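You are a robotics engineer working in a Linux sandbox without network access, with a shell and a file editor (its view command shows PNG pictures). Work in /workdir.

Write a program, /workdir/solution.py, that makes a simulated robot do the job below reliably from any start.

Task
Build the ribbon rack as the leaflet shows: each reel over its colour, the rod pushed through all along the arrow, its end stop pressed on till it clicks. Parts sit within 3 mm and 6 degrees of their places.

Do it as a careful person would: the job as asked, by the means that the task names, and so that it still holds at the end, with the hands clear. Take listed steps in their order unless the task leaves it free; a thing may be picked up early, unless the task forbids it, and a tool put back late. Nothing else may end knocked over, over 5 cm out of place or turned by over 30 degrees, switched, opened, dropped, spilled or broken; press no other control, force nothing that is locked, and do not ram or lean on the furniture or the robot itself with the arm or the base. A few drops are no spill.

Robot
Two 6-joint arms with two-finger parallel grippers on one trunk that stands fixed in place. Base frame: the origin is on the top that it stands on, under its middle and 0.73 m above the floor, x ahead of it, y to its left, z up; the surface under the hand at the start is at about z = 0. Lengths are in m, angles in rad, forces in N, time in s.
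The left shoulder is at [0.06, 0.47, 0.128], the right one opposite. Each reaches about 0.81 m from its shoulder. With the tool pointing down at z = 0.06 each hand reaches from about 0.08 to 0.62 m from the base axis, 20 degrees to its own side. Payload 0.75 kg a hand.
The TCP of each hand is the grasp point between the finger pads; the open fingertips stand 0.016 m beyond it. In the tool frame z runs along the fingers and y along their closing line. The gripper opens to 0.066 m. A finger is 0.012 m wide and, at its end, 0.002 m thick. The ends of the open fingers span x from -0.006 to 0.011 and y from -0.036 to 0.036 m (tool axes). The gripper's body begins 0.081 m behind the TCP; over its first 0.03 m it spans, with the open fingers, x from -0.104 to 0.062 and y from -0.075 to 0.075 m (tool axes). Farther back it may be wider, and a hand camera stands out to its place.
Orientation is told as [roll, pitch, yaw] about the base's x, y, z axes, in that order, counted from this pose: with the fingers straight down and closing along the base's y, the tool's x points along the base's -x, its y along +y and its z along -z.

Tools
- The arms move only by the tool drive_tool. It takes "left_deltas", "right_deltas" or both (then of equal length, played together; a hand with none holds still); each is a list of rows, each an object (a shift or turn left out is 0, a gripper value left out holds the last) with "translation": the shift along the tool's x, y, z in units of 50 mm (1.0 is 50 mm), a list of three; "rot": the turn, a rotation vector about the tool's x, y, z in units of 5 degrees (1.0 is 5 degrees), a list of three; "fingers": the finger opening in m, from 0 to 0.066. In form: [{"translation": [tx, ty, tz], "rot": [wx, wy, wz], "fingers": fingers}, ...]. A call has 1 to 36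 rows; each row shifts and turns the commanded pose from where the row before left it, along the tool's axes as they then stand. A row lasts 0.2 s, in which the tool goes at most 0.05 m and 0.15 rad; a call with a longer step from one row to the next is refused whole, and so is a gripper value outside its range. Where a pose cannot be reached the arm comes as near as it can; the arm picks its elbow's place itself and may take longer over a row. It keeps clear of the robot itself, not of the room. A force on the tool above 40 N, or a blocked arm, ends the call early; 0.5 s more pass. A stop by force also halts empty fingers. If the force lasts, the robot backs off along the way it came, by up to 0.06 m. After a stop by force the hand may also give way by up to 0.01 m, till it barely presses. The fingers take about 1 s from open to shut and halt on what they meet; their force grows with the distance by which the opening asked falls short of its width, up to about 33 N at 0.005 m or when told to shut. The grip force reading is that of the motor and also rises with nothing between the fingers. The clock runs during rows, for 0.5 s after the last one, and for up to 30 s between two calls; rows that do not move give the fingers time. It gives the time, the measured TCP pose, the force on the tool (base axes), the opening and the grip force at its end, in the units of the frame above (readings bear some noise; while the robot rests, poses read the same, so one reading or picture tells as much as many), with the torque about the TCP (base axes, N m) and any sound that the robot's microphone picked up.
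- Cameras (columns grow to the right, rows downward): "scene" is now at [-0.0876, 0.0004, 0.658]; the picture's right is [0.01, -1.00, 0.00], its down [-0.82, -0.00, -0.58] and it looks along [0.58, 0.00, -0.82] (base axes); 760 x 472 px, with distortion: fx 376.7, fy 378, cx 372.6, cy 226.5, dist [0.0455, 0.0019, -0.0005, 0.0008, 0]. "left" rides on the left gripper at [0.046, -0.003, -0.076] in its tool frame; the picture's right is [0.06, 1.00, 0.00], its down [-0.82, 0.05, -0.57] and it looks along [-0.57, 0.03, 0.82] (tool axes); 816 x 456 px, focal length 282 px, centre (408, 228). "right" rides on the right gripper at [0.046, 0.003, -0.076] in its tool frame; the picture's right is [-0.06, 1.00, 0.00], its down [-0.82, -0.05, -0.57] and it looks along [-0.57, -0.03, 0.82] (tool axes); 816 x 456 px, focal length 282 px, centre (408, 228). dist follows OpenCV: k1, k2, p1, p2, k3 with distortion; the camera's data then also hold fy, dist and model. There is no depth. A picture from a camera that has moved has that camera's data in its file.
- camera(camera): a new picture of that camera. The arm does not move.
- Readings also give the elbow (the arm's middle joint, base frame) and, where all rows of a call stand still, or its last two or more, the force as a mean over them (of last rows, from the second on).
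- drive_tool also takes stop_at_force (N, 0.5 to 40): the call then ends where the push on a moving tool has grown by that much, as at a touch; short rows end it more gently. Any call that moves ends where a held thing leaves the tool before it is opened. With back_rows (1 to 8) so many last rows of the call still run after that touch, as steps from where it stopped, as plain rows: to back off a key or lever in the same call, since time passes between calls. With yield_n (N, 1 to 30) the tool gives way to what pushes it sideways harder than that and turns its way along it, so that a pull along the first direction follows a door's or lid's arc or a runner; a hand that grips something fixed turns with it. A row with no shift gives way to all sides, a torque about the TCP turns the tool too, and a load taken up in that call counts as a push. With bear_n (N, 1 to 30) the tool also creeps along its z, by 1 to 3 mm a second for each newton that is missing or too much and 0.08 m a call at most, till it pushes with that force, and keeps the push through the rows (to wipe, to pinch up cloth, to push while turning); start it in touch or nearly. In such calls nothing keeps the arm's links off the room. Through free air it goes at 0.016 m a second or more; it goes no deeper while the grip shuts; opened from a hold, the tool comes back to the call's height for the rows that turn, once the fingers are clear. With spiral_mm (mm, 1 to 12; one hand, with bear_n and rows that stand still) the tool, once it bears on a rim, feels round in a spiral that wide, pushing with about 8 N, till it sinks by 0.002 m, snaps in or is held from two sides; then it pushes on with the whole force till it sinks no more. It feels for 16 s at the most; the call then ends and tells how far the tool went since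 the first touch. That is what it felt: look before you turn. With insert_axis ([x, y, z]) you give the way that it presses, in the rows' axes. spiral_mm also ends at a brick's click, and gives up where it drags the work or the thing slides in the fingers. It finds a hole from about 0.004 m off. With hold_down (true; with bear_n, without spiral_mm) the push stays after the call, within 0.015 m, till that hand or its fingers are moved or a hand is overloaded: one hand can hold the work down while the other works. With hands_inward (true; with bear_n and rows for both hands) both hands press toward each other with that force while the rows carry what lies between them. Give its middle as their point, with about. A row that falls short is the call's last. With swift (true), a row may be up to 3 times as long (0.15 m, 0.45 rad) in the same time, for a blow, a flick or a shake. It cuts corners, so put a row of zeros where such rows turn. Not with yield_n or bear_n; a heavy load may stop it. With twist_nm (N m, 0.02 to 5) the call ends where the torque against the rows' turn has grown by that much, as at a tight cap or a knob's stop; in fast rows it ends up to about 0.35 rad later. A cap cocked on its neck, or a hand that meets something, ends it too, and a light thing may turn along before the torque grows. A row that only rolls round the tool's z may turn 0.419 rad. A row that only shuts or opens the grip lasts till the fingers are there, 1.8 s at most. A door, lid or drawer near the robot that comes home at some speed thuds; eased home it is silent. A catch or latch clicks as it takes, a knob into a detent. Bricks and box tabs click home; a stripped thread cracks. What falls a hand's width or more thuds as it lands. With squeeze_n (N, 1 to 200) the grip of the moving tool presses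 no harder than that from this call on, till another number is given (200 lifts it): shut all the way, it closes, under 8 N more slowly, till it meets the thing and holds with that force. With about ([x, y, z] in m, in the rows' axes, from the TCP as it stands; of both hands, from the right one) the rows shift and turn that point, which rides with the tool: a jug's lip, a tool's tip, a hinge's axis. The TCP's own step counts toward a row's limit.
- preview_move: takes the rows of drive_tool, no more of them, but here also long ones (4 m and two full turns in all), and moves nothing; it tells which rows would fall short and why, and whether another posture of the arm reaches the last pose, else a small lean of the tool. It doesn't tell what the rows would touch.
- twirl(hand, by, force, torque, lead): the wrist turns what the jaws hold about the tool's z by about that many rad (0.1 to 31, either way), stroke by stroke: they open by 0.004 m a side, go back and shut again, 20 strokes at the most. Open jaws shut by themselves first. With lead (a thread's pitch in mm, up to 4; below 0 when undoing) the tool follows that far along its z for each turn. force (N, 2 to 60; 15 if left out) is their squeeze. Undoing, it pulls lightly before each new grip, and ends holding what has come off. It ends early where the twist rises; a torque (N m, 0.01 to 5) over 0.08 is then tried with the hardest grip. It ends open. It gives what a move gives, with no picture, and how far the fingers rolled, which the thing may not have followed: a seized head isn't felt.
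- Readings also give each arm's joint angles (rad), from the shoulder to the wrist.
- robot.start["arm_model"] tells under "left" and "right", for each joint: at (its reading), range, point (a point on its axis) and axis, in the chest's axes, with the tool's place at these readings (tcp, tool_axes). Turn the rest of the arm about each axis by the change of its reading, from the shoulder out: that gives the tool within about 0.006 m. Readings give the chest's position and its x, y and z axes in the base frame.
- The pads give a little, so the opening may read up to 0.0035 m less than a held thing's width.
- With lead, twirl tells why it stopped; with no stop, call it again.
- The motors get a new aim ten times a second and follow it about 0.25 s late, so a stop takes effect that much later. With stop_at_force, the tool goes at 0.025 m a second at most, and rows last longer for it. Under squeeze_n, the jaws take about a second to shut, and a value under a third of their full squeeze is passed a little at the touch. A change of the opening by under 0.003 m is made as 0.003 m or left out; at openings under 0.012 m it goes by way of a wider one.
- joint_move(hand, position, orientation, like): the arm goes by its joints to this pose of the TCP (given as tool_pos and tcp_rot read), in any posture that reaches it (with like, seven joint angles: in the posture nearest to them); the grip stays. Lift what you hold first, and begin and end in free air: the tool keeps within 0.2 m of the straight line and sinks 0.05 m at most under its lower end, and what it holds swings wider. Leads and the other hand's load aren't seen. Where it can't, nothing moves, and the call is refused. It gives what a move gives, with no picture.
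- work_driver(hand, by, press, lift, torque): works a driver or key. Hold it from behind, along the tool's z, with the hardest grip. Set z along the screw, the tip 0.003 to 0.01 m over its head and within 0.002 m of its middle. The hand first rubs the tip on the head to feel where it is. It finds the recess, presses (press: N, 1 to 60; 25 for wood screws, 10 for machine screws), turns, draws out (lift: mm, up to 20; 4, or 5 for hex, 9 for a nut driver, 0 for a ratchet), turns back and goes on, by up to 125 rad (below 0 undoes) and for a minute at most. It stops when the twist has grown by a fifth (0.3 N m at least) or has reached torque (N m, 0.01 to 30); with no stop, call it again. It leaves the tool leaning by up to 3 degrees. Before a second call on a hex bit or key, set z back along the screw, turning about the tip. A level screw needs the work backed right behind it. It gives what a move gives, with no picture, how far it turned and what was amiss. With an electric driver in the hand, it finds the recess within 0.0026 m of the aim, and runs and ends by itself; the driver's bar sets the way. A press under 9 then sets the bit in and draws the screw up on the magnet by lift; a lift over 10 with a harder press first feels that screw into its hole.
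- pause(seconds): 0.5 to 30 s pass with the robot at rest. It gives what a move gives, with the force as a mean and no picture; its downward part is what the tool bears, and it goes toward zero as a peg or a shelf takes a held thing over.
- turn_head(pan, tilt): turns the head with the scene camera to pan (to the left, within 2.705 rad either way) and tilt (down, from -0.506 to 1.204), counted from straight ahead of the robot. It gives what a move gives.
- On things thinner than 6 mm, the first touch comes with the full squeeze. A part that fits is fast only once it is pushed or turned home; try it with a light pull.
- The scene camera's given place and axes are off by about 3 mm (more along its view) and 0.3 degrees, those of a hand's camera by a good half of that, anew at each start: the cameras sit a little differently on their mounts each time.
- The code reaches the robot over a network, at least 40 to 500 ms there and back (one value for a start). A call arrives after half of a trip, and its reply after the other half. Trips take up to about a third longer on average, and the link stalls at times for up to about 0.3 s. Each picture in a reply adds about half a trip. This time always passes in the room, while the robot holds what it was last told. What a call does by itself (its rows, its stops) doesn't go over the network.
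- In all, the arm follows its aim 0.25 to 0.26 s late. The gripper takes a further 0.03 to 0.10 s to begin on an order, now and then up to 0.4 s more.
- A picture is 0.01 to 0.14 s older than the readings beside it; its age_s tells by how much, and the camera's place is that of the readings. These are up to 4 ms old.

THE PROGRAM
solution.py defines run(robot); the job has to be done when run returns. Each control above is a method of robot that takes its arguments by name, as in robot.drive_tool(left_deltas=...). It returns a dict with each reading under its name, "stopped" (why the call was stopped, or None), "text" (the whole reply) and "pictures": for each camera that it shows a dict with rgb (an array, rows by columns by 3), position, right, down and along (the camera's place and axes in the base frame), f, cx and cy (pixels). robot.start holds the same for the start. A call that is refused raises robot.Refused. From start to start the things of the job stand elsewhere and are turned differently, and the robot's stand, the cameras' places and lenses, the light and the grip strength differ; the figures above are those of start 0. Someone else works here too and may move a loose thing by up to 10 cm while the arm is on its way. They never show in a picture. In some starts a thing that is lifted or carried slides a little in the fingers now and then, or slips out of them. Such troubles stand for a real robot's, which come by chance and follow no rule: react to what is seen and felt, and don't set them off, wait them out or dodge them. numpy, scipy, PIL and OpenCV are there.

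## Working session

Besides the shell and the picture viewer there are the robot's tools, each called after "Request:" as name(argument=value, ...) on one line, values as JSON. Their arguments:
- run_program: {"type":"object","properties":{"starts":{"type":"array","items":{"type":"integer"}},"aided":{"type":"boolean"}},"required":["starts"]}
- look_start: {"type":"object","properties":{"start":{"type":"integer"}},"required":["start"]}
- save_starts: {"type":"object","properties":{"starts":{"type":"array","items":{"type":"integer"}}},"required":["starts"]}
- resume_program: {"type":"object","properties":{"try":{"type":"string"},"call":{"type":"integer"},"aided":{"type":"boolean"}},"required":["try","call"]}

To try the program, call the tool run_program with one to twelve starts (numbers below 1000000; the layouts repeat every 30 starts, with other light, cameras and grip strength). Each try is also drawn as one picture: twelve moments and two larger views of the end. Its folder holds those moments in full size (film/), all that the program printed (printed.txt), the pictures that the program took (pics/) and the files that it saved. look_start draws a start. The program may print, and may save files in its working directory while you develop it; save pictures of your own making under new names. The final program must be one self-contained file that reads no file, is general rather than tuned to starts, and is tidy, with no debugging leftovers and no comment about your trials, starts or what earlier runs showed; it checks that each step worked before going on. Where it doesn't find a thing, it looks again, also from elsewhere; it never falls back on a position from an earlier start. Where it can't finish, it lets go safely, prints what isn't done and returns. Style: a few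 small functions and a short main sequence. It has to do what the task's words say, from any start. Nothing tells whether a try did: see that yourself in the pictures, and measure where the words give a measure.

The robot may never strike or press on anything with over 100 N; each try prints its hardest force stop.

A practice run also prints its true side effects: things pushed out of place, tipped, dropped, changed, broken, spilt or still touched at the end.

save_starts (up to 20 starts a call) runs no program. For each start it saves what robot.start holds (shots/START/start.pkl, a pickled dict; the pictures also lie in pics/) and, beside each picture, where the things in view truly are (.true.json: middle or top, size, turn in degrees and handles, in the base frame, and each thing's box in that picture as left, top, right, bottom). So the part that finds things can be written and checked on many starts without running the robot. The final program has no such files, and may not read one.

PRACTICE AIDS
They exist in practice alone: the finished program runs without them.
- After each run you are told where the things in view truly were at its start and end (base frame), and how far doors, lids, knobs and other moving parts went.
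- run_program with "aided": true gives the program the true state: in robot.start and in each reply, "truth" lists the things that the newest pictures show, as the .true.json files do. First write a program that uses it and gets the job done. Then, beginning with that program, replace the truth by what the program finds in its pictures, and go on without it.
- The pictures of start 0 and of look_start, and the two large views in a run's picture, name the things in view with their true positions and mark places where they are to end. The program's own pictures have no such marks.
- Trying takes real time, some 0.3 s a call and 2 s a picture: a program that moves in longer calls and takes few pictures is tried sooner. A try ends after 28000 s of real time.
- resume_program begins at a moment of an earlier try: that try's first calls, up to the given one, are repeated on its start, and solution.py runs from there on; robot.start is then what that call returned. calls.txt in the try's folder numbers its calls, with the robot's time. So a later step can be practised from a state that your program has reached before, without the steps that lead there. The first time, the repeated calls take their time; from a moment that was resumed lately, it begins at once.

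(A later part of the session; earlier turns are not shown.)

```bash
cd /workdir; python3 tq.py 058_start68 blue yellow red green purple | head -80; ls runs/058_start64 | head -100 | tr '\n' ' '
```

```text
SAVED purple reel after call 296 time 672.40
 WAY left 13.77 2.10 5.85 24 [-21.0, 8.0, 117.0, 10.0, 38.0, -25.0] [-66.0, 49.0, 55.0, 35.0, 69.0, -84.0] 
 START purple reel 0 [-0.5 -0.8 -0.5 0.2 0.1 0.1] 327    T(-40 18 103) yaw -90 tilt 90
  DOWN 3.50 [-1.2 -0.7 2.9 -0.0 0.1 -0.4] [ 0.5 -2.   3.6] 328    T(-40 18 54) yaw -90 tilt 90
  THEN [-0.8 -0.6 2.0 0.1 0.5 -0.5] 329    T(-41 18 53) yaw -89 tilt 90
 SEATED purple reel True [-1.1 -0.2 0.7 -0.0 0.1 0.1] 333    T(-41 18 52) yaw -90 tilt 90
 WAY right 14.40 1.60 5.85 24 [66.0, 46.0, 61.0, -34.0, 59.0, 74.0] [57.0, 28.0, 90.0, -38.0, 45.0, 74.0] 
 START purple reel 0 [0.2 -0.2 -0.9 -0.1 -0.0 -0.3] 361    T(80 18 102) yaw -89 tilt 90
  DOWN 3.50 [0.6 -0.3 4.7 -0.0 0.1 0.3] [0.  2.2 3.1] 362    T(82 18 56) yaw -90 tilt 90
  THEN [1.9 -0.9 4.5 0.4 0.0 -0.4] 363    T(82 18 56) yaw -90 tilt 90
 SEATED purple reel True [1.7 -0.2 0.7 -0.0 0.4 -0.1] 367    T(82 18 52) yaw -90 tilt 90
SAVED blue reel after call 367 time 809.80
 WAY left 13.90 2.10 5.85 24 [-31.0, 12.0, 112.0, 14.0, 40.0, -37.0] [-66.0, 49.0, 55.0, 35.0, 69.0, -84.0] 
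 START blue reel 0 [-0.8 -0.6 -2.5 -0.2 0.3 0.2] 395    T(-40 18 102) yaw 88 tilt 90
  DOWN 3.50 [-0.8 0.6 3.8 0.0 0.1 0.0] [ 0.3 -1.5  4. ] 396    T(-40 19 56) yaw 87 tilt 91
  THEN [-0.1 0.4 4.7 0.0 -0.1 -0.2] 397    T(-40 19 56) yaw 87 tilt 91
 SEATED blue reel True [-0.4 -0.1 0.6 -0.0 0.3 0.1] 401    T(-40 18 51) yaw -90 tilt 90
 WAY right 14.40 1.60 5.85 24 [66.0, 46.0, 61.0, -34.0, 59.0, 74.0] [60.0, 33.0, 82.0, -37.0, 49.0, 75.0] 
 START blue reel 0 [-0.1 0.2 1.4 0.1 0.3 -0.0] 428    T(42 18 105) yaw -85 tilt 89
  DOWN 3.50 [-13.2 9.6 42.9 4.3 2.2 1.9] [ 0.7  3.7 29.1] 429    T(33 22 97) yaw 69 tilt 95
  THEN [-11.2 10.9 42.3 4.3 2.8 2.1] 430    T(33 22 97) yaw 68 tilt 95
 START blue reel 1 [-0.2 0.0 -0.1 -0.0 -0.1 0.1] 437    T(45 11 107) yaw 41 tilt 98
  DOWN 3.50 [-4.0 15.5 39.5 4.0 1.8 0.6] [ 4.1  2.8 26.2] 438    T(43 20 98) yaw -65 tilt 94
  THEN [-2.3 16.8 38.6 4.2 2.3 0.7] 439    T(42 20 98) yaw -65 tilt 94
 START blue reel 2 [0.0 -0.2 0.1 -0.1 0.2 0.1] 446    T(44 4 113) yaw -85 tilt 91
  DOWN 3.50 [-3.8 15.1 32.8 3.5 1.7 0.5] [ 2.9  2.  22.9] 447    T(41 13 99) yaw 89 tilt 88
  THEN [-2.2 15.6 32.2 3.5 2.2 0.6] 448    T(41 13 99) yaw 89 tilt 88
 START blue reel 3 [-0.0 1.0 0.6 -0.1 -0.0 -0.1] 455    T(43 -1 120) yaw -89 tilt 89
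  DOWN 3.50 [-6.9 6.1 26.9 2.6 1.5 0.9] [ 0.9  3.5 20.8] 456    T(37 2 98) yaw 89 tilt 88
  THEN [-5.3 6.4 26.4 2.7 1.8 0.7] 457    T(37 2 98) yaw -90 tilt 88
 START blue reel 4 [0.1 0.2 -0.8 0.0 -0.2 0.1] 464    T(43 -4 124) yaw -90 tilt 89
  DOWN 3.50 [-6.5 3.0 22.3 2.0 0.9 1.0] [ 1.2  5.3 17.4] 465    T(38 -1 97) yaw -90 tilt 88
  THEN [-4.3 3.8 21.9 2.1 0.9 0.8] 466    T(38 -1 97) yaw -89 tilt 88
TROUBLE blue reel the blue reel does not go in 
SAVED blue reel trouble1 after call 466 time 1016.70
 START blue reel 0 [0.3 -0.4 -0.5 -0.1 -0.0 -0.1] 482    T(40 -3 127) yaw -90 tilt 90
  DOWN 3.50 [0.7 0.0 5.0 0.1 0.1 -0.2] [1.1 1.7 3.8] 483    T(41 -2 80) yaw 89 tilt 90
  THEN [1.6 0.3 4.4 0.3 -0.1 -0.8] 484    T(41 -2 80) yaw 89 tilt 90
 SEATED blue reel True [0.7 -0.0 0.3 -0.0 0.2 0.4] 488    T(40 -1 56) yaw 87 tilt 90
SAVED green reel after call 488 time 1087.60
 WAY left 14.40 1.60 5.85 24 [-53.0, 18.0, 109.0, 44.0, 38.0, -82.0] [-66.0, 49.0, 55.0, 35.0, 69.0, -84.0] 
 START green reel 0 [-0.8 -0.8 0.6 -0.3 -0.1 -0.2] 512    T(-41 17 105) yaw 34 tilt 91
  DOWN 3.50 [0.4 -0.3 5.0 0.2 0.1 -0.3] [ 0.8 -2.7  3.2] 513    T(-39 18 58) yaw 70 tilt 90
  THEN [0.8 -0.3 6.3 0.3 0.2 -0.2] 514    T(-39 18 57) yaw 71 tilt 90
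 SEATED green reel True [0.9 -0.2 -0.1 0.0 0.2 0.3] 518    T(-39 18 51) yaw -89 tilt 90
 WAY right 14.40 1.60 5.85 24 [66.0, 46.0, 61.0, -34.0, 59.0, 73.0] [63.0, 39.0, 72.0, -35.0, 54.0, 74.0] 
 START green reel 0 [-0.5 0.1 0.4 0.2 -0.0 -0.2] 544    T(1 17 105) yaw -71 tilt 90
  DOWN 3.50 [0.6 -0.2 4.4 0.1 -0.1 0.3] [0.  1.3 4.4] 545    T(3 17 57) yaw -81 tilt 90
  THEN [2.2 -0.9 4.7 0.8 0.6 0.4] 546    T(3 17 57) yaw -80 tilt 90
 SEATED green reel True [0.2 -0.0 -0.3 0.0 0.0 -0.2] 550    T(1 18 51) yaw -90 tilt 90
SAVED yellow reel after call 550 time 1211.60
 WAY left 13.90 2.10 5.85 24 [-11.0, 6.0, 119.0, 4.0, 36.0, -11.0] [-66.0, 49.0, 55.0, 35.0, 69.0, -84.0] 
 START yellow reel 0 [-0.0 -0.5 -1.1 -0.0 0.2 -0.0] 574    T(-39 17 104) yaw -88 tilt 90
  DOWN 3.50 [-0.3 -0.6 3.9 -0.1 0.3 -0.1] [ 1.  -1.4  2.9] 575    T(-39 17 57) yaw -88 tilt 89
  THEN [0.1 -0.9 4.9 0.4 0.6 0.1] 576    T(-39 17 57) yaw -87 tilt 89
 SEATED yellow reel True [-0.1 0.1 0.3 0.0 0.0 -0.0] 580    T(-39 18 52) yaw -90 tilt 90
SAVED red reel after call 580 time 1272.90
 WAY left 16.00 0.00 5.74 24 [-40.0, 16.0, 106.0, 15.0, 44.0, -46.0] [-59.0, 44.0, 59.0, 17.0, 70.0, -70.0] 
 START red reel 0 [0.4 0.3 2.4 -0.0 -0.4 0.1] 604    T(-80 18 107) yaw 24 tilt 90
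  DOWN 3.50 [0.9 1.7 5.0 0.2 -0.0 -0.1] [0.  0.1 2. ] 605    T(-79 18 58) yaw 87 tilt 90
  THEN [0.9 0.5 6.1 -0.0 -0.0 -0.3] 606    T(-79 18 58) yaw 87 tilt 90
 SEATED red reel True [1.1 -0.1 -0.1 0.0 -0.0 0.1] 610    T(-79 18 51) yaw -90 tilt 90
blue_reel.state calls.txt d000_scene.jpg d001_pick.jpg d002_resting.jpg d003_pick.jpg d004_resting.jpg d005_above.jpg d006_seated.jpg d007_pick.jpg d008_resting.jpg d009_pick.jpg d010_resting.jpg d011_above.jpg d012_seated.jpg d013_pick.jpg d014_resting.jpg d015_pick.jpg d016_resting.jpg d017_above.jpg d018_seated.jpg d019_pick.jpg d020_resting.jpg d021_pick.jpg d022_resting.jpg d023_above.jpg d024_above.jpg d025_seated.jpg d026_pick.jpg d027_resting.jpg d028_above.jpg d029_seated.jpg d030_pick.jpg d031_resting.jpg d032_above.jpg d033_seated.jpg d034_pick.jpg d035_above.jpg d036_in.jpg d037_seated.jpg d038_pick.jpg d039_above.jpg d040_in.jpg d041_seated.jpg d042_pick.jpg d043_above.jpg d044_in.jpg d045_seated.jpg d046_pick.jpg d047_above.jpg d048_in.jpg d049_seated.jpg d050_pick.jpg d051_above.jpg d052_in.jpg d053_seated.jpg d054_pick.jpg d055_above.jpg d056_in.jpg d057_seated.jpg d058_pick.jpg d059_above.jpg d060_in.jpg d061_above.jpg d062_in.jpg d063_seated.jpg d064_pick.jpg d065_above.jpg d066_in.jpg d067_seated.jpg d068_pick.jpg d069_above.jpg d070_in.jpg d071_above.jpg d072_in.jpg d073_above.jpg d074_in.jpg d075_above.jpg d076_in.jpg d077_above.jpg d078_in.jpg d079_scene.jpg d080_above.jpg d081_in.jpg d082_above.jpg d083_in.jpg d084_above.jpg d085_in.jpg d086_above.jpg d087_in.jpg d088_above.jpg d089_in.jpg d090_scene.jpg d091_above.jpg d092_in.jpg d093_above.jpg d094_in.jpg d095_above.jpg d096_in.jpg d097_above.jpg 
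```

```bash
cd /workdir; cat mont.py; cat dev.py; cat full.py | tail -30; cat src/30_vision.py
```

```text
import sys, cv2, pickle, numpy as np
def load(f):
    if f.endswith('.pkl'):
        d = pickle.load(open(f,'rb')); a = d['pic']['rgb'][..., ::-1]; cam = d.get('cam')
    else:
        a = cv2.imread(f); cam = 'scene' if 'scene' in f else 'h'
    return a
def mont(files, cols=2, scale=1.0, out='v/a.png', crop=None, rot=False):
    ims = []
    for f in files:
        a = load(f) if isinstance(f, str) else f
        if crop: a = a[crop[1]:crop[3], crop[0]:crop[2]]
        if rot: a = cv2.rotate(a, cv2.ROTATE_180)
        a = cv2.resize(a, None, fx=scale, fy=scale, interpolation=cv2.INTER_CUBIC if scale > 1 else cv2.INTER_AREA)
        if isinstance(f, str): cv2.putText(a, f.split('/')[-1][:-4], (3, 14), 0, 0.5, (0, 255, 255), 1)
        ims.append(a)
    H = max(a.shape[0] for a in ims); W = max(a.shape[1] for a in ims)
    R = -(-len(ims)//cols)
    m = np.zeros((R*H, cols*W, 3), np.uint8)
    for i, a in enumerate(ims):
        m[i//cols*H:i//cols*H+a.shape[0], i%cols*W:i%cols*W+a.shape[1]] = a
    cv2.imwrite(out, m)
if __name__ == '__main__':
    import argparse
    p = argparse.ArgumentParser(); p.add_argument('files', nargs='+'); p.add_argument('-c', type=int, default=2); p.add_argument('-s', type=float, default=1); p.add_argument('-o', default='v/a.png'); p.add_argument('-k', type=int, nargs=4); p.add_argument('-r', action='store_true')
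    a = p.parse_args(); mont(a.files, a.c, a.s, a.o, a.k, a.r)
import glob, pickle, time, json, sys
for _f in sorted(glob.glob('/workdir/src/*.py')):
    exec(compile(open(_f).read(), _f, 'exec'), globals())
np.set_printoptions(precision=3, suppress=True, linewidth=170)
from mont import mont
def things(r):
    T = {}
    for t in r['truth']: T.setdefault(t['name'], []).append(t)
    return T
def flat(t): return shift(*t['centre'][:2]) @ turn(z=t['yaw'])
def tool_of(r, h):
    P = shift(*r[h+'_tool_pos']); P[:3,:3] = Rotation.from_euler('xyz', r[h+'_tcp_rot']).as_matrix() @ np.diag([-1.,1,-1]); return P
def mmdeg(t): return np.r_[t[:3]*1000, t[3:]].round(2)
def draw(view, bodies, others=(), s=1, spacing=3, raw=None):
    a = cv2.resize(np.uint8(view.rgb if raw is None else raw)[..., ::-1], None, fx=s, fy=s, interpolation=cv2.INTER_CUBIC)
    o = Outline(view, list(bodies), list(others), spacing); m = o.matches(view)
    for p, k in zip(view.project(o.points)[0], m):
        cv2.circle(a, tuple(np.int32(((p+.5)*s-.5)*16)), 10 if s > 1 else 6, (0, 255, 0) if k > .5 else (0, 255, 255) if k > .2 else (0, 0, 255), -1, cv2.LINE_AA, 4)
    return a
def snap(robot, state, cam, name):
    c = robot.camera(camera=cam)
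    pickle.dump({'pic': c['pictures'][cam], 'truth': c.get('truth'), 'r': {k: v for k, v in state.items() if k not in ('pictures',)}, 'cam': cam}, open('%s.pkl' % name, 'wb'))
    return c
def P(xyz, yaw=0, pitch=0, roll=0): return shift(*xyz) @ turn(z=yaw) @ turn(y=pitch) @ turn(x=roll) @ DOWN
def note(*a):
    out=[]
    for x in a:
        if isinstance(x, np.ndarray) and x.shape == (6,): out.append('['+' '.join('%.1f' % v for v in mmdeg(x))+']')
        elif isinstance(x, (float, np.floating)): out.append('%.2f' % x)
        else: out.append(str(x))
    with open('log.txt', 'a') as f: print(*out, file=f)
COUNT=[0]
def shot(hand, view, name, bodies=None, s=1):
    bodies = bodies or [b for b in hand.world if norm(b.pose[:3,3]-hand.pose[:3,3])<.2+b.shape.radius]
    cv2.imwrite('d%03d_%s.jpg' % (COUNT[0], name), draw(view, bodies, hand.clutter(bodies), s=s)); note('  [d%03d_%s call %d]' % (COUNT[0], name, CALLS[0])); COUNT[0]+=1
def true_world(start):
    T = things(start); W = {}
    W['base'] = Body('base', BASE, flat(T['rack base'][0]))
    c = np.array([t['centre'] for t in T['divider']]); m = c.mean(0); d = c[-1]-c[0]; yaw = np.degrees(np.arctan2(d[1], d[0]))
    W['divider tray'] = Body('divider tray', DIVIDER_TRAY, shift(*m[:2]) @ turn(z=yaw))
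    for i in range(6): W['divider%d' % i] = Body('divider%d' % i, DIVIDER, W['divider tray'].pose @ shift((2.5-i)*.044, 0, .006))
    c = {k: np.array(T[k.replace(' reel',' ribbon reel')][0]['centre']) for k in RIBBONS}; yaw = T['red ribbon reel'][0]['yaw']-90
    W['reel tray'] = Body('reel tray', REEL_TRAY, shift(*np.mean(list(c.values()), 0)[:2]) @ turn(z=yaw))
    for k in RIBBONS: W[k] = Body(k, REELS[k], shift(*c[k]) @ turn(z=yaw))
    t = T['reel rod'][0]; W['rod tray'] = Body('rod tray', ROD_TRAY, flat(t) @ turn(z=90)); W['rod'] = Body('rod', ROD, W['rod tray'].pose @ shift(z=.025))
    W['stop'] = Body('stop', STOP, W['rod tray'].pose @ shift(0, -.051, .016))
    W['bar'] = Body('bar', BAR, flat(T['guide bar'][0]))
    W['scale tray'] = Body('scale tray', SCALE_TRAY, flat(T['brass inch scale'][0])); W['scale'] = Body('scale', SCALE, W['scale tray'].pose @ shift(z=.004))
    for k, b in W.items():
        if k.startswith('divider'): b.on = W['divider tray']
        if k in RIBBONS: b.on = W['reel tray']
        if k in ('rod', 'stop'): b.on = W['rod tray']
        if k == 'scale': b.on = W['scale tray']
    return W
LOG=[]
_take=Arm.take
def take(self, reply):
    _take(self, reply)
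_play=Arm.play_out
def play_out(self, aims):
    try: _play(self, aims)
    finally:
        LOG.append(dict(side=self.side, t=self.reply['time'], aim=self.inverse(aims[-1]), q=self.joints, f=self.force, m=np.array(self.reply[self.side+'_torque']), n=len(aims)))
        if len(LOG) % 10 == 0: pickle.dump(LOG, open('log.pkl', 'wb'))
Arm.play_out=play_out
def truth_of(robot, name, near, cam='scene'):
    T = things(robot.camera(camera=cam)).get(name, [])
    return min(T, key=lambda t: norm(np.array(t['centre'])-near)) if T else None

CALLS=[0]
class Counted:
    def __init__(self, robot): self.r = robot; self.start = robot.start; self.Refused = robot.Refused
    def __getattr__(self, name):
        f = getattr(self.r, name)
        def g(**k):
            CALLS[0] += 1
            r = f(**k)
            if r.get('truth'):
                with open('truths.jsonl', 'a') as o: print(json.dumps([CALLS[0], k.get('camera'), r.get('time'), r['truth']], default=str), file=o)
            if r.get('heard'): note('   HEARD', CALLS[0], r['heard'])
            if r.get('stopped'): note('   STOPPED', CALLS[0], r['stopped'])
            return r
        return g
def begin(robot):
    W = true_world(robot.start); world = list(W.values())
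    hands = [Hand(robot, side, world) for side in ('left', 'right')]
    hands[0].mate, hands[1].mate = hands[::-1]
    for a in hands:
        p = [.3, .4*a.sign, .26]
        a.take(robot.joint_move(hand=a.side, position=p, orientation=[0, 0, 0])); a.aim = P(p)
        a.calibrate()
    return W, hands
def save(name, W, hands):
    r = hands[0].robot
    for h in hands: h.robot = None
    pickle.dump((W, hands, CALLS[0]), open(name.replace(' ', '_') + '.state', 'wb'))
    for h in hands: h.robot = r
    note('SAVED', name, 'after call', CALLS[0], 'time', max(h.reply['time'] for h in hands))
def load(path, robot):
    W, hands, CALLS[0] = pickle.load(open(path, 'rb'))
    for h in hands: h.robot = robot
    if not hasattr(W, 'leaflet'):
        import t31
        W.leaflet = Body('leaflet', LEAFLET, np.eye(4)); W.append(W.leaflet); W.locate(t31.scene(path.split('/')[-2]), W.leaflet)
        W.parts = [*W.dividers, *W.reels, W.rod, W.stop, W.bar, W.scale]
        for r in W.reels: r.name += ' reel'
        for h in hands: h.way = None
    for h in hands:
        if not hasattr(h, 'trim'): h.trim = np.array([h.sag, h.sag])
    hands[0].mate, hands[1].mate = hands[::-1]
    return W, hands

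SIGHTS=[]
_sight=Hand.sight
def sight(self, support, *a, **k):
    v=_sight(self, support, *a, **k)
    SIGHTS.append((self.side, support.name, self.reading, self.pose, self.load and self.load.name)); pickle.dump(SIGHTS, open('sights.pkl','wb'))
    return v
Hand.sight=sight
def keep(hand, view, name):
    r=hand.robot; hand.robot=hand.mate.robot=None; sl=view.slopes; view.slopes=None; rgb=view.rgb; view.rgb=np.float16(rgb)
    pickle.dump((hand, view), open(name+'.view','wb')); hand.robot=hand.mate.robot=r; view.slopes=sl; view.rgb=rgb
def reshape(W):
    for k, b in W.items():
        b.shape = DIVIDER if k[:-1] == 'divider' else REELS[k] if k in REELS else globals()[k.upper().replace(' ', '_')]
def true_in(robot, name, frame, cam):
    T = things(robot.camera(camera=cam)); t = T.get(name, [None])[0]
    if t: return (apply(inv(frame), t['centre'])*1000).round(1).tolist(), t.get('yaw'), t.get('tilt'), t.get('foot_top_z'), T.get('rack base', [{}])[0].get('centre')
def overview(view, kit):
    cv2.imwrite('d%03d_scene.jpg' % COUNT[0], draw(view, list(kit), [], s=2)); note('  [d%03d_scene call %d]' % (COUNT[0], CALLS[0])); COUNT[0]+=1
import sys; sys.path.insert(0,'/workdir')
from dev import *
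_run=run
def run(robot):
    _run(robot); robot.camera(camera='scene')


# ---------------------------------------------------------------- fitting outlines to pictures

SHADE = 0.45


def tone(rgb):
    """Log brightness and log chroma: their steps do not depend on exposure or colour cast."""
    r, g, b = np.moveaxis(np.log(rgb + 10.0), -1, 0)
    return np.stack([(r + g + b) * 0.15, r - g, (r + g) * 0.4 - b * 0.8], -1)


class View:
    """A picture without lens distortion, and the pose of its camera."""

    def __init__(self, picture):
        rgb, self.f = picture['rgb'], picture['f']
        self.centre = np.array([picture['cx'], picture['cy']]) - 0.5
        if 'dist' in picture:
            lens, plain = (np.array([[self.f, 0, self.centre[0]], [0, fy, self.centre[1]], [0, 0, 1]])
                           for fy in (picture['fy'], self.f))
            rgb = cv2.undistort(rgb, lens, np.array(picture['dist']), None, plain)
        self.rgb = cv2.GaussianBlur(np.float32(rgb), (0, 0), 0.7)
        self.size = np.array(rgb.shape[1::-1])
        self.pose = shift(*picture['position'])
        axes = np.c_[picture['right'], picture['down'], picture['along']]
        self.pose[:3, :3] = Rotation.from_matrix(axes).as_matrix()
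        self.slopes = None

    def project(self, points):
        local = apply(inv(self.pose), points)
        return self.centre + self.f * local[..., :2] / np.maximum(local[..., 2:], 0.005), local[..., 2]

    def rays(self, pixels):
        return np.c_[(pixels - self.centre) / self.f, np.ones(len(pixels))] @ self.pose[:3, :3].T

    def on_level(self, pixels, height):
        rays, eye = self.rays(pixels), self.pose[:3, 3]
        return eye + rays * ((height - eye[2]) / np.minimum(rays[:, 2:], -1e-3))

    def sample(self, pixels):
        return cv2.remap(self.rgb, np.float32(pixels), None, cv2.INTER_LINEAR, borderMode=cv2.BORDER_REPLICATE)

    def cast(self, bodies, pixels):
        """Depth, body index, solid index, colour and how much darker it may look, as the models give them at these pixels."""
        rays, count = self.rays(pixels), len(pixels)
        depth, body, solid = np.full(count, np.inf), np.full(count, -1), np.zeros(count, int)
        colour, shade = np.tile(np.array(TABLE, float), (count, 1)), np.zeros(count)
        for index, b in enumerate(bodies):
            d, s, face = b.shape.cast(apply(inv(b.pose), self.pose[:3, 3]), rays @ b.pose[:3, :3])
            hit = d < depth
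            depth[hit], body[hit], solid[hit], colour[hit] = d[hit], index, s[hit], b.shape.colours[s[hit]]
            shade[hit] = SHADE * (1 - np.maximum(b.shape.normals[face[hit]] @ b.pose[2, :3], 0))
        return depth, body, solid, colour, shade


class Outline:
    """Points on the visible outlines of some bodies, with the step in tone that each should show."""

    def __init__(self, view, bodies, others, spacing):
        ends, owners = [], []
        for index, b in enumerate(bodies):
            e, s = b.shape.silhouette(apply(inv(b.pose), view.pose[:3, 3]))
            ends.append(apply(b.pose, e))
            owners.append(np.c_[np.full(len(s), index), s])
        ends, owners = np.vstack(ends), np.vstack(owners)
        pixels, depth = view.project(ends)
        depth = np.maximum(depth, 0.02)
        run = pixels[:, 1] - pixels[:, 0]
        length = np.minimum(norm(run, axis=1), 2000) + 1e-6
        total = np.cumsum(length)
        along = np.arange(spacing / 2, total[-1], spacing)
        edge = np.searchsorted(total, along)
        part = 1 - (total[edge] - along) / length[edge]
        part = part * depth[edge, 0] / (part * depth[edge, 0] + (1 - part) * depth[edge, 1])
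        points = ends[edge, 0] + part[:, None] * (ends[edge, 1] - ends[edge, 0])
        pixels, depth = view.project(points)
        keep = (depth > 0.02) & (pixels > 3).all(1) & (pixels < view.size - 4).all(1)
        points, pixels, depth, edge = points[keep], pixels[keep], depth[keep], edge[keep]
        run = view.project(points + 1e-3 * (ends[edge, 1] - ends[edge, 0]))[0] - pixels
        normals = np.c_[run[:, 1], -run[:, 0]] / (norm(run, axis=1, keepdims=True) + 1e-12)
        sides = [view.cast(bodies + others, pixels + side * normals) for side in (-1.0, 1.0)]
        own = [(body == owners[edge, 0]) & (solid == owners[edge, 1]) for _, body, solid, *_ in sides]
        behind = np.where(own[0], sides[1][0], sides[0][0]) > depth - 2 * MM
        steps = tone(sides[1][3]) - tone(sides[0][3])
        keep = (own[0] != own[1]) & behind & (norm(steps, axis=1) > 0.1)
        self.points, self.normals, self.steps = points[keep], normals[keep], steps[keep]
        self.leeway = np.c_[-sides[1][4], sides[0][4]][keep]

    def likeness(self, seen):
        """Size of each step seen (points along the last axis but one), of the step wanted, and how alike they are."""
        wanted = np.broadcast_to(np.float32(self.steps), seen.shape).copy()
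        wanted[..., 0] = np.clip(seen[..., 0], *(self.steps[:, :1] + self.leeway).T)
        size, least = (np.sqrt(np.einsum('...i,...i', a, a)) + 1e-6 for a in (seen, wanted))
        return size, np.maximum(least, 0.2), np.maximum(np.einsum('...i,...i', seen, wanted) / size / least, 0)

    def responses(self, view, reach):
        """How well each place along each point's normal looks like its edge."""
        offsets = np.arange(-reach - 2, reach + 3)
        across = view.project(self.points)[0][:, None] + offsets[:, None] * self.normals[:, None]
        tangents = (self.normals[:, ::-1] * (1.3, -1.3))[:, None]
        rgb = sum(view.sample(across + k * tangents) for k in (-1, 0, 1)) / 3
        tones = tone(rgb)
        size, wanted, likeness = self.likeness((tones[:, 4:] - tones[:, :-4]).swapaxes(0, 1))
        brighter = np.where(self.steps[:, :1, None] > 0, rgb[:, 4:] - rgb[:, :-4], rgb[:, :-4] - rgb[:, 4:]).min(2) > 30
        burnt = brighter & (np.maximum(rgb[:, 4:], rgb[:, :-4]).max(2) > 245)
        strength = np.maximum((np.minimum(size / np.minimum(0.5 * wanted, 0.3), 1) * likeness ** 1.5).T, 0.7 * burnt)
        slope = norm(rgb[:, 3:-1] - rgb[:, 1:-3], axis=2)
        before, here, after = slope[:, :-2], slope[:, 1:-1], slope[:, 2:]
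        peak = (here >= before) & (here > after)
        fraction = 0.5 * (before - after) / np.minimum(before - 2 * here + after, -1e-6)
        return offsets[3:-3] + np.clip(fraction, -0.5, 0.5), strength[:, 1:-1] * peak

    def matches(self, view, within=1.3):
        """For each point, from 0 to 1, how clearly its edge lies where the model has it."""
        if not len(self.points):
            return np.zeros(0)
        offsets, strength = self.responses(view, 4)
        return (strength * (abs(offsets) < within)).max(1)


def pixel_rates(view, points, pivot):
    """Motion of the points' pixels for each unit of a twist about the pivot."""
    rates = []
    for axis, unit in enumerate([1e-5] * 3 + [0.01] * 3):
        motion = pivot @ from_twist(np.eye(6)[axis] * unit) @ inv(pivot)
        rates.append((view.project(apply(motion, points))[0] - view.project(points)[0]) / unit)
    return np.stack(rates, -1)


def move_bodies(bodies, pivot, twist):
    motion = pivot @ from_twist(twist) @ inv(pivot)
    for b in bodies:
        b.pose = motion @ b.pose
    return motion


def refine(view, bodies, others, pivot, slack, reaches, twist=None, spacing=4):
    """Moves the bodies as one onto their edges in the picture; returns the twist about the pivot."""
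    twist = np.zeros(6) if twist is None else twist
    prior = 1 / np.square(slack)
    for reach in reaches:
        outline = Outline(view, bodies, others, spacing)
        if len(outline.points) < 8:
            break
        offsets, strength = outline.responses(view, int(2 * reach) + 2)
        rates = np.einsum('ni,nij->nj', outline.normals, pixel_rates(view, outline.points, pivot @ from_twist(twist)))
        step, rows = np.zeros(6), np.arange(len(rates))
        for width in np.geomspace(reach, max(reach / 3, 0.6), 5):
            miss = offsets - (rates @ step)[:, None]
            weight = strength ** 2 / (1 + (miss / width) ** 2) ** 2
            best = weight.argmax(1)
            weighted = rates.T * weight[rows, best] / (0.5 + width ** 2)
            step = np.linalg.solve(weighted @ rates + np.diag(prior), weighted @ offsets[rows, best] - prior * twist)
        move_bodies(bodies, pivot @ from_twist(twist), step)
        twist = to_twist(from_twist(twist) @ from_twist(step))
    return twist


def coarse_scores(view, outline, pivot, twists):
    """How well the outline lies on the picture's edges after each of many twists."""
    if view.slopes is None:
        tones = np.float32(tone(cv2.GaussianBlur(view.rgb, (0, 0), 1.6)))
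        view.slopes = [cv2.Sobel(tones, cv2.CV_32F, dx, 1 - dx, scale=0.55) for dx in (1, 0)]
    local = apply(inv(pivot), outline.points)
    turned = np.einsum('kij,nj->kni', Rotation.from_rotvec(twists[:, 3:], degrees=True).as_matrix(), local)
    pixels = np.float32(view.project(apply(pivot, turned + twists[:, None, :3]))[0])
    slope = sum(cv2.remap(s, pixels, None, cv2.INTER_LINEAR) * np.float32(n)[:, None]
                for s, n in zip(view.slopes, outline.normals.T))
    size, wanted, likeness = outline.likeness(slope)
    return (np.minimum(size * likeness / np.minimum(0.5 * wanted, 0.3), 1) * likeness ** 2).mean(1)


def agreement(view, bodies, others):
    """Share of the bodies' outline that the picture bears out, and the number of points that it rests on."""
    matches = Outline(view, bodies, others, 3).matches(view)
    return (matches.mean() if len(matches) > 7 else 0.0), len(matches)


def fit(view, bodies, others, pivot, slack, wide=True):
    """Fits the bodies within about twice the slack (three shifts, three turns about the pivot)."""
    slack, poses, seeds = np.array(slack, float), [b.pose for b in bodies], [np.zeros(6)]
    if wide:
        seeds += likely_twists(view, bodies, others, pivot, slack)
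    results = []
    for seed in seeds:
        move_bodies(bodies, pivot, seed)
        twist = refine(view, bodies, others, pivot, slack, (5, 3, 1.5), seed)
        share, count = agreement(view, bodies, others)
        results.append((share * (1 - 0.01 * np.sum(np.square(twist / slack))), share, count, twist))
        for b, pose in zip(bodies, poses):
            b.pose = pose
    _, share, count, twist = max(results, key=lambda result: result[0])
    move_bodies(bodies, pivot, twist)
    return share, count, twist


def likely_twists(view, bodies, others, pivot, slack, wanted=3):
    """Starting points for a fit, from a random search that narrows round its best finds."""
    outline, random = Outline(view, bodies, others, 4), np.random.default_rng(0)
    if len(outline.points) < 8:
        return []
    pick = random.permutation(len(outline.points))[:160]
    vars(outline).update({name: values[pick] for name, values in vars(outline).items()})
    twists = random.normal(size=(3000, 6)) * slack
    for spread in (0.3, 0.15, 0.08, 0):
        scores = coarse_scores(view, outline, pivot, twists) - 0.002 * np.square(twists / slack).sum(1)
        best = twists[np.argsort(-scores)[:40]]
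        twists = np.vstack([best, np.repeat(best, 25, 0) + random.normal(size=(1000, 6)) * slack * spread])
    rates, found = pixel_rates(view, outline.points, pivot), []
    for twist in best:
        if all(norm(rates @ (twist - other), axis=1).mean() > 5 for other in found):
            found.append(twist)
    return found[:wanted]
```

```bash
cd /workdir; R=runs/058_start64; python3 mont.py $R/d069_above.jpg $R/d070_in.jpg $R/d071_above.jpg $R/d073_above.jpg $R/d077_above.jpg $R/d080_above.jpg -c 2 -s 1; grep -n "measure left red" $R/log.txt | head -20
```

```text
663:  measure left red reel 0.90 105 [0.1 -0.1 0.0 -0.0 -0.1 -0.2]
674:  measure left red reel 0.83 102 [-0.1 -0.2 -1.0 -0.0 0.2 -0.1]
676:  measure left red reel 0.83 108 [0.0 0.0 -0.1 -0.0 0.1 -0.1]
687:  measure left red reel 0.43 105 [-0.9 -0.3 -0.3 -0.0 0.0 0.0]
692:  measure left red reel 0.41 116 [0.0 -0.3 0.0 -0.0 -0.0 0.1]
709:  measure left red reel 0.15 106 [-0.1 -0.0 -0.0 -0.0 0.0 -0.0]
714:  measure left red reel 0.11 115 [-0.2 0.0 0.0 0.0 -0.0 0.0]
728:  measure left red reel 0.07 110 [-0.0 0.0 0.0 0.0 -0.0 0.0]
733:  measure left red reel 0.04 115 [0.0 0.0 0.0 0.0 -0.0 0.0]
747:  measure left red reel 0.01 101 [0.1 0.0 0.0 0.0 -0.0 0.0]
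752:  measure left red reel 0.03 116 [0.1 0.0 0.0 0.0 -0.0 0.0]
766:  measure left red reel 0.01 122 [-0.0 -0.0 0.0 0.0 0.0 -0.0]
778:  measure left red reel 0.05 103 [0.1 0.0 -0.0 0.0 -0.0 0.0]
780:  measure left red reel 0.02 112 [0.1 0.0 -0.0 0.0 -0.0 0.0]
791:  measure left red reel 0.02 128 [-0.0 -0.0 -0.0 -0.0 0.0 -0.0]
796:  measure left red reel 0.04 117 [-0.1 -0.0 -0.0 -0.0 0.0 -0.0]
813:  measure left red reel 0.01 125 [-0.0 -0.0 -0.0 -0.0 0.0 -0.0]
818:  measure left red reel 0.03 114 [0.0 0.0 0.0 0.0 -0.0 0.0]
832:  measure left red reel 0.02 128 [0.0 0.0 0.0 0.0 -0.0 0.0]
837:  measure left red reel 0.02 114 [0.1 0.0 0.0 0.0 -0.0 0.0]
```

View /workdir/v/a.png

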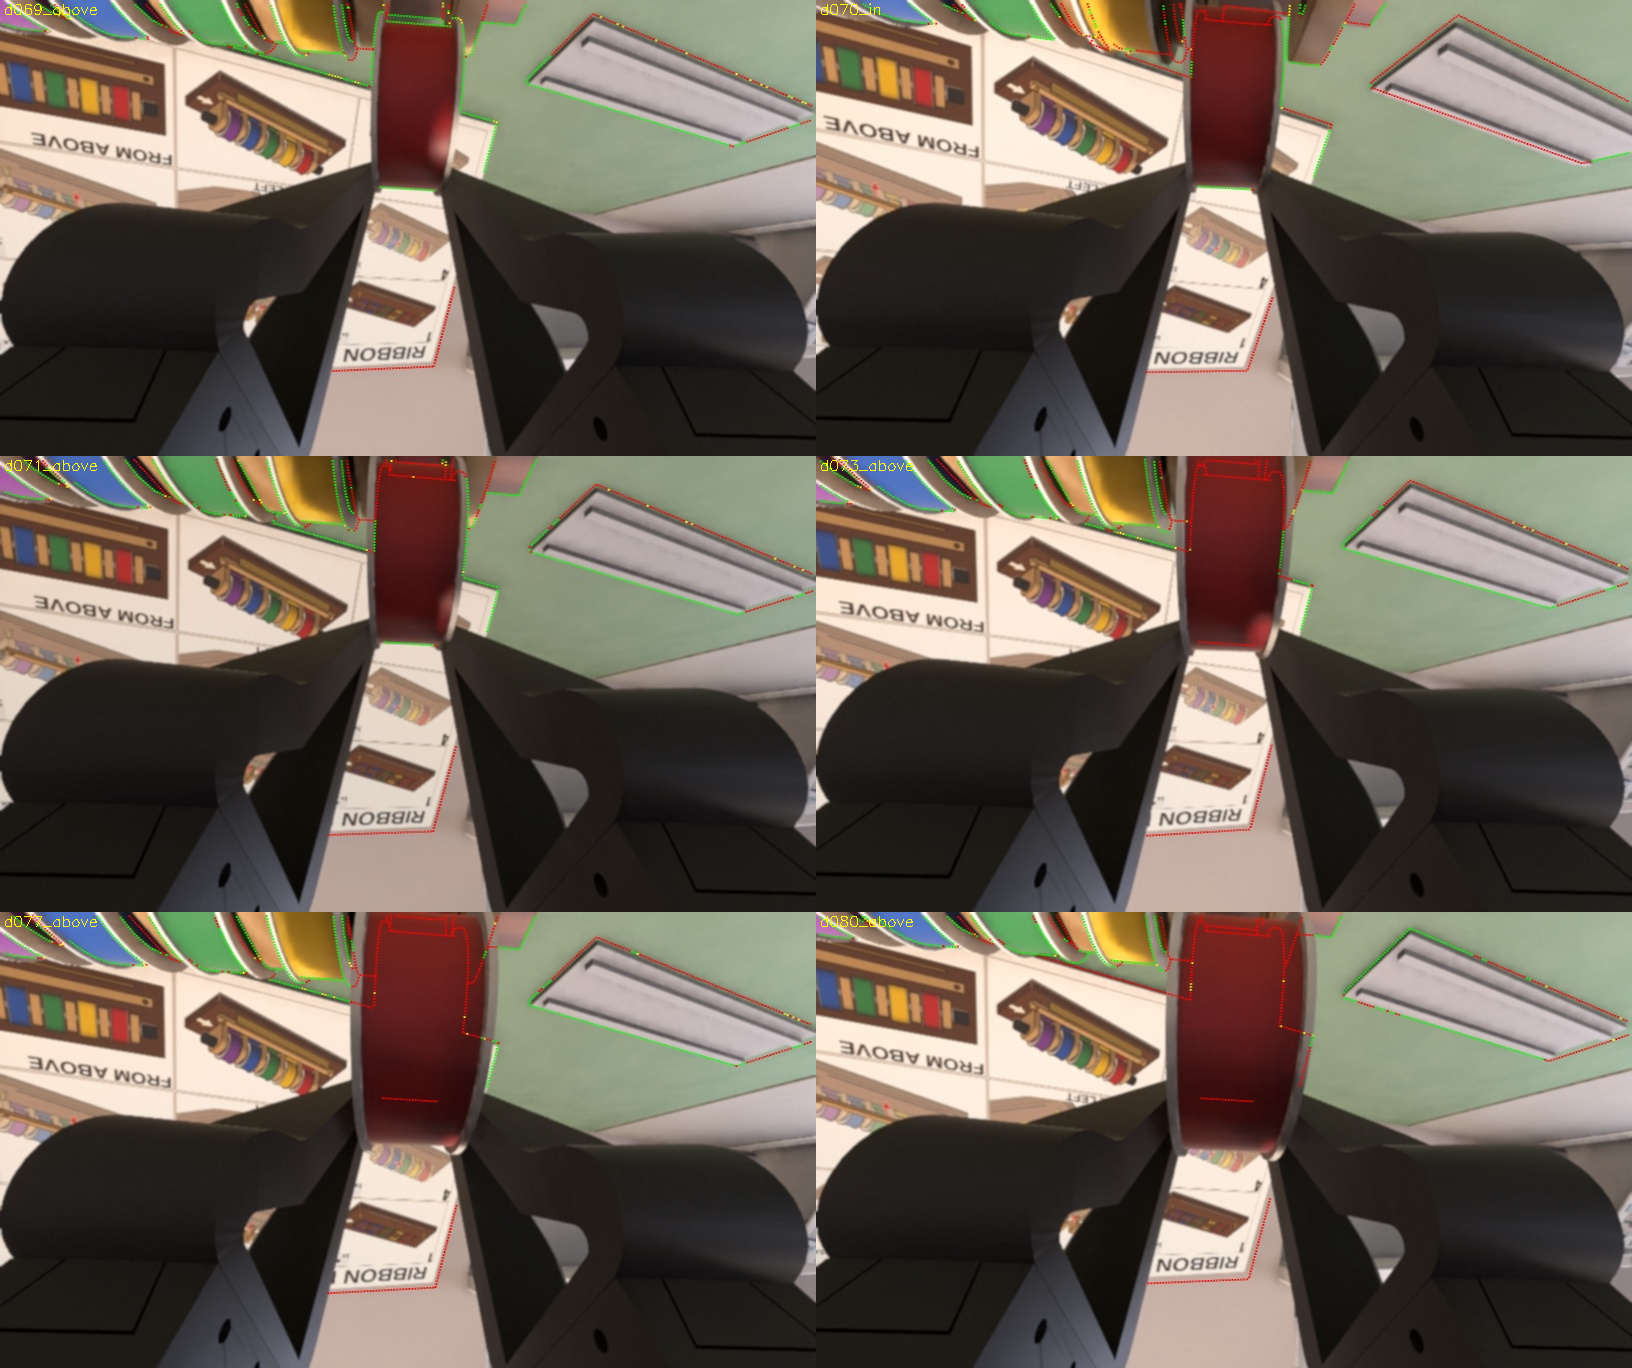

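```bash
cd /workdir; awk '/SAVED end stop after/,/SAVED guide bar/' runs/058_start66/log.txt | grep -E "SAVED|at part|opening|hold|WAY|TROUBLE|measure|PRESS|pick" | cut -c1-170 | head -60; for r in 058_start67 058_start68 057_start72 054_start74; do awk '/SAVED end stop after/,/SAVED guide bar/' runs/$r/log.txt | grep -E "at part|opening|hold |WAY" | cut -c1-170; done
```

```text
SAVED end stop after call 701 time 1210.40
 WAY right 16.00 0.00 0.00 21.60 [8.0, -0.0, 135.0, 14.0, 45.0, -94.0] [58.0, 36.0, 80.0, 5.0, 55.0, -29.0]
  measure right end stop 0.60 96 [-0.0 -0.4 0.1 -0.1 -0.1 -0.2]
  [d064_pick call 709]
  at part [0.9 0.8 -0.2 0.3 -0.1 0.2]
  opening 25.50
TROUBLE end stop the end stop was not gripped
SAVED end stop trouble1 after call 714 time 1224.60
   find scale holder 236 0.78 0.78 0.78 0.73
 WAY right 16.00 0.00 0.00 21.60 [8.0, 0.0, 134.0, 14.0, 45.0, -94.0] [58.0, 37.0, 80.0, 5.0, 55.0, -29.0]
  measure right end stop 0.53 93 [-0.1 -0.5 0.1 -0.0 -0.2 -0.3]
  [d066_pick call 731]
  at part [-0.2 0.3 0.1 -0.0 -0.2 -0.1]
  opening 23.20
TROUBLE end stop the end stop was not gripped
SAVED end stop trouble2 after call 736 time 1270.30
   find scale holder 231 0.79 0.78 0.79 0.73
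 WAY right 16.00 0.00 0.00 21.60 [8.0, 2.0, 133.0, 14.0, 46.0, -96.0] [58.0, 37.0, 80.0, 5.0, 55.0, -28.0]
  measure right end stop 0.78 96 [-0.0 -0.0 0.1 -0.1 -0.4 0.3]
  [d068_pick call 753]
  at part [0.6 0.2 -0.4 0.5 0.1 -0.2]
  opening 23.20
TROUBLE end stop the end stop was not gripped
SAVED end stop trouble3 after call 758 time 1317.00
   find scale holder 239 0.79 0.78 0.79 0.78
 WAY right 16.00 0.00 0.00 21.60 [7.0, 2.0, 132.0, 15.0, 46.0, -97.0] [58.0, 37.0, 80.0, 5.0, 55.0, -29.0]
  measure right end stop 0.76 95 [-0.0 -0.1 0.1 -0.1 -0.2 0.2]
  [d070_pick call 775]
  at part [-0.2 0.3 -0.5 0.5 -0.0 -0.1]
  opening 23.20
TROUBLE end stop the end stop was not gripped
SAVED end stop trouble4 after call 780 time 1364.80
   find scale holder 235 0.78 0.78 0.78 0.78
 WAY right 16.00 0.00 0.00 21.60 [7.0, 3.0, 132.0, 15.0, 46.0, -98.0] [58.0, 37.0, 80.0, 5.0, 55.0, -29.0]
  measure right end stop 0.75 96 [-0.0 -0.0 0.1 -0.0 -0.1 0.2]
  [d072_pick call 797]
  at part [-0.5 0.7 -0.3 0.2 0.1 0.0]
  hold 20.30 [0.3 0.0 0.5 0.0 -0.1 0.0]
  measure right end stop 0.41 76 [1.9 -0.1 1.5 -0.0 -0.2 -0.0]
  measure right end stop 0.56 76 [-0.4 -0.2 1.0 -0.0 0.1 -0.1]
 WAY left 16.00 0.00 0.90 21.60 [-59.0, 45.0, 70.0, -26.0, 43.0, 53.0] [-43.0, 37.0, 80.0, -32.0, 49.0, 71.0]
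  measure left end stop 0.56 77 [-0.2 -0.2 -0.1 -0.0 -0.0 0.5]
  [d074_pick call 825]
  at part [-0.1 -0.4 1.1 0.1 0.1 -0.1]
  hold 20.90 [-0.0 0.0 0.4 0.0 0.1 -0.0]
 WAY right 16.00 0.00 0.00 21.60 [34.0, 19.0, 107.0, 38.0, 39.0, -77.0] [34.0, 19.0, 107.0, 38.0, 39.0, -77.0]
  measure right rod 0.55 81 [0.4 -0.3 -0.2 -0.0 -0.0 0.1]
  [d075_pick call 841]
  at part [1.1 0.5 -0.0 0.4 -0.1 0.0]
  hold 20.50 [-1.2 0.0 1.6 0.0 -0.2 0.0]
  measure left end stop 0.93 51 [0.2 -0.1 -0.7 -0.0 -0.2 0.1]
  measure left end stop 0.94 51 [-0.1 0.0 -0.0 0.0 -0.0 -0.0]
 PRESS 6.00 None None [-2.6  7.8  1.6] [-1.2 -7.5  5. ]
 PRESS 11.00 None None [ 0.4 10.9  1.9] [ -3.5 -12.2   3.4]
 PRESS 16.00 None None [-2.7 19.   0.6] [ -4.3 -17.4   3.8]
 PRESS 20.00 None None [ 1.9 19.7  1.7] [ -3.7 -19.9   2.9]
 PRESS 24.00 snap None [-2.1 25.8 -0.8] [ -4.3 -23.3   3. ]
 PRESS 0.00 None None [-0.2 -1.2  0.9] [-0.7  3.   3. ]
SAVED guide bar after call 869 time 1521.30
 WAY right 16.00 0.00 0.00 21.60 [26.0, 1.0, 133.0, 13.0, 41.0, -68.0] [55.0, 46.0, 63.0, 8.0, 64.0, -50.0]
  at part [0.2 -0.0 -0.2 0.3 0.0 -0.1]
  hold 20.90 [-0.8 0.0 0.4 0.0 -0.0 0.0]
 WAY left 16.00 0.00 0.90 21.60 [-56.0, 42.0, 75.0, -19.0, 36.0, 35.0] [-44.0, 32.0, 87.0, -27.0, 38.0, 53.0]
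  at part [0.8 -2.0 0.3 -0.1 0.0 0.3]
  hold 20.60 [-0.5 0.0 0.4 0.0 0.1 -0.0]
 WAY right 16.00 0.00 0.00 21.60 [28.0, 37.0, 80.0, 34.0, 59.0, -90.0] [28.0, 37.0, 80.0, 34.0, 59.0, -90.0]
  at part [-0.5 -1.0 0.8 -0.1 -0.1 -0.2]
  hold 20.60 [0.9 0.0 0.3 0.0 0.2 0.0]
 WAY right 16.00 0.00 0.00 21.60 [51.0, 6.0, 128.0, 11.0, 39.0, -52.0] [56.0, 41.0, 72.0, 8.0, 60.0, -44.0]
  at part [0.5 2.0 -0.2 0.3 0.1 0.5]
  hold 20.90 [0.4 0.0 0.3 0.0 -0.2 0.0]
 WAY left 16.00 0.00 0.90 21.60 [-58.0, 44.0, 72.0, -20.0, 38.0, 39.0] [-43.0, 31.0, 89.0, -30.0, 40.0, 61.0]
  at part [-0.2 -1.0 0.6 -0.1 -0.1 0.2]
  hold 20.90 [1.3 -0.0 -0.1 -0.0 -0.2 0.0]
 WAY right 16.00 0.00 0.00 21.60 [31.0, 31.0, 89.0, 35.0, 52.0, -86.0] [31.0, 31.0, 89.0, 35.0, 52.0, -86.0]
  at part [-0.8 0.5 -1.4 0.2 -0.1 -0.3]
  hold 20.70 [0.9 0.0 1.6 0.0 0.1 0.0]
 WAY right 16.00 0.00 0.00 21.60 [50.0, 16.0, 121.0, -19.0, 69.0, 154.0] [30.0, 28.0, 93.0, 36.0, 53.0, -91.0]
  at part [0.3 0.5 -0.6 0.3 0.2 0.1]
  opening 23.10
 WAY right 16.00 0.00 0.00 21.60 [51.0, 16.0, 121.0, -19.0, 68.0, 154.0] [30.0, 28.0, 93.0, 36.0, 53.0, -91.0]
  at part [-0.1 0.6 0.1 -0.0 0.1 0.3]
  hold 21.10 [0.6 -0.0 -0.1 -0.0 -0.1 0.0]
 WAY left 16.00 0.00 0.00 21.60 [-48.0, 29.0, 93.0, -27.0, 35.0, 51.0] [-48.0, 29.0, 93.0, -27.0, 35.0, 51.0]
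  at part [0.6 -1.1 -0.2 0.0 -0.0 -0.1]
  hold 20.50 [-0.9 0.0 0.0 0.0 0.1 0.0]
 WAY right 16.00 0.00 0.00 21.60 [47.0, 9.0, 130.0, -26.0, 63.0, 145.0] [34.0, 15.0, 112.0, 39.0, 49.0, -96.0]
  at part [-0.2 -0.7 0.7 -0.1 -0.0 0.3]
  hold 20.80 [1.4 -0.0 -0.6 -0.0 -0.0 0.0]
 WAY left 14.75 1.25 0.00 21.60 [-67.0, 26.0, 94.0, -4.0, 40.0, 11.0] [-67.0, 26.0, 94.0, -4.0, 40.0, 11.0]
  at part [0.9 -0.0 0.6 0.0 0.2 -0.3]
  hold 20.40 [-1.0 0.0 0.0 0.0 -0.1 0.0]
```

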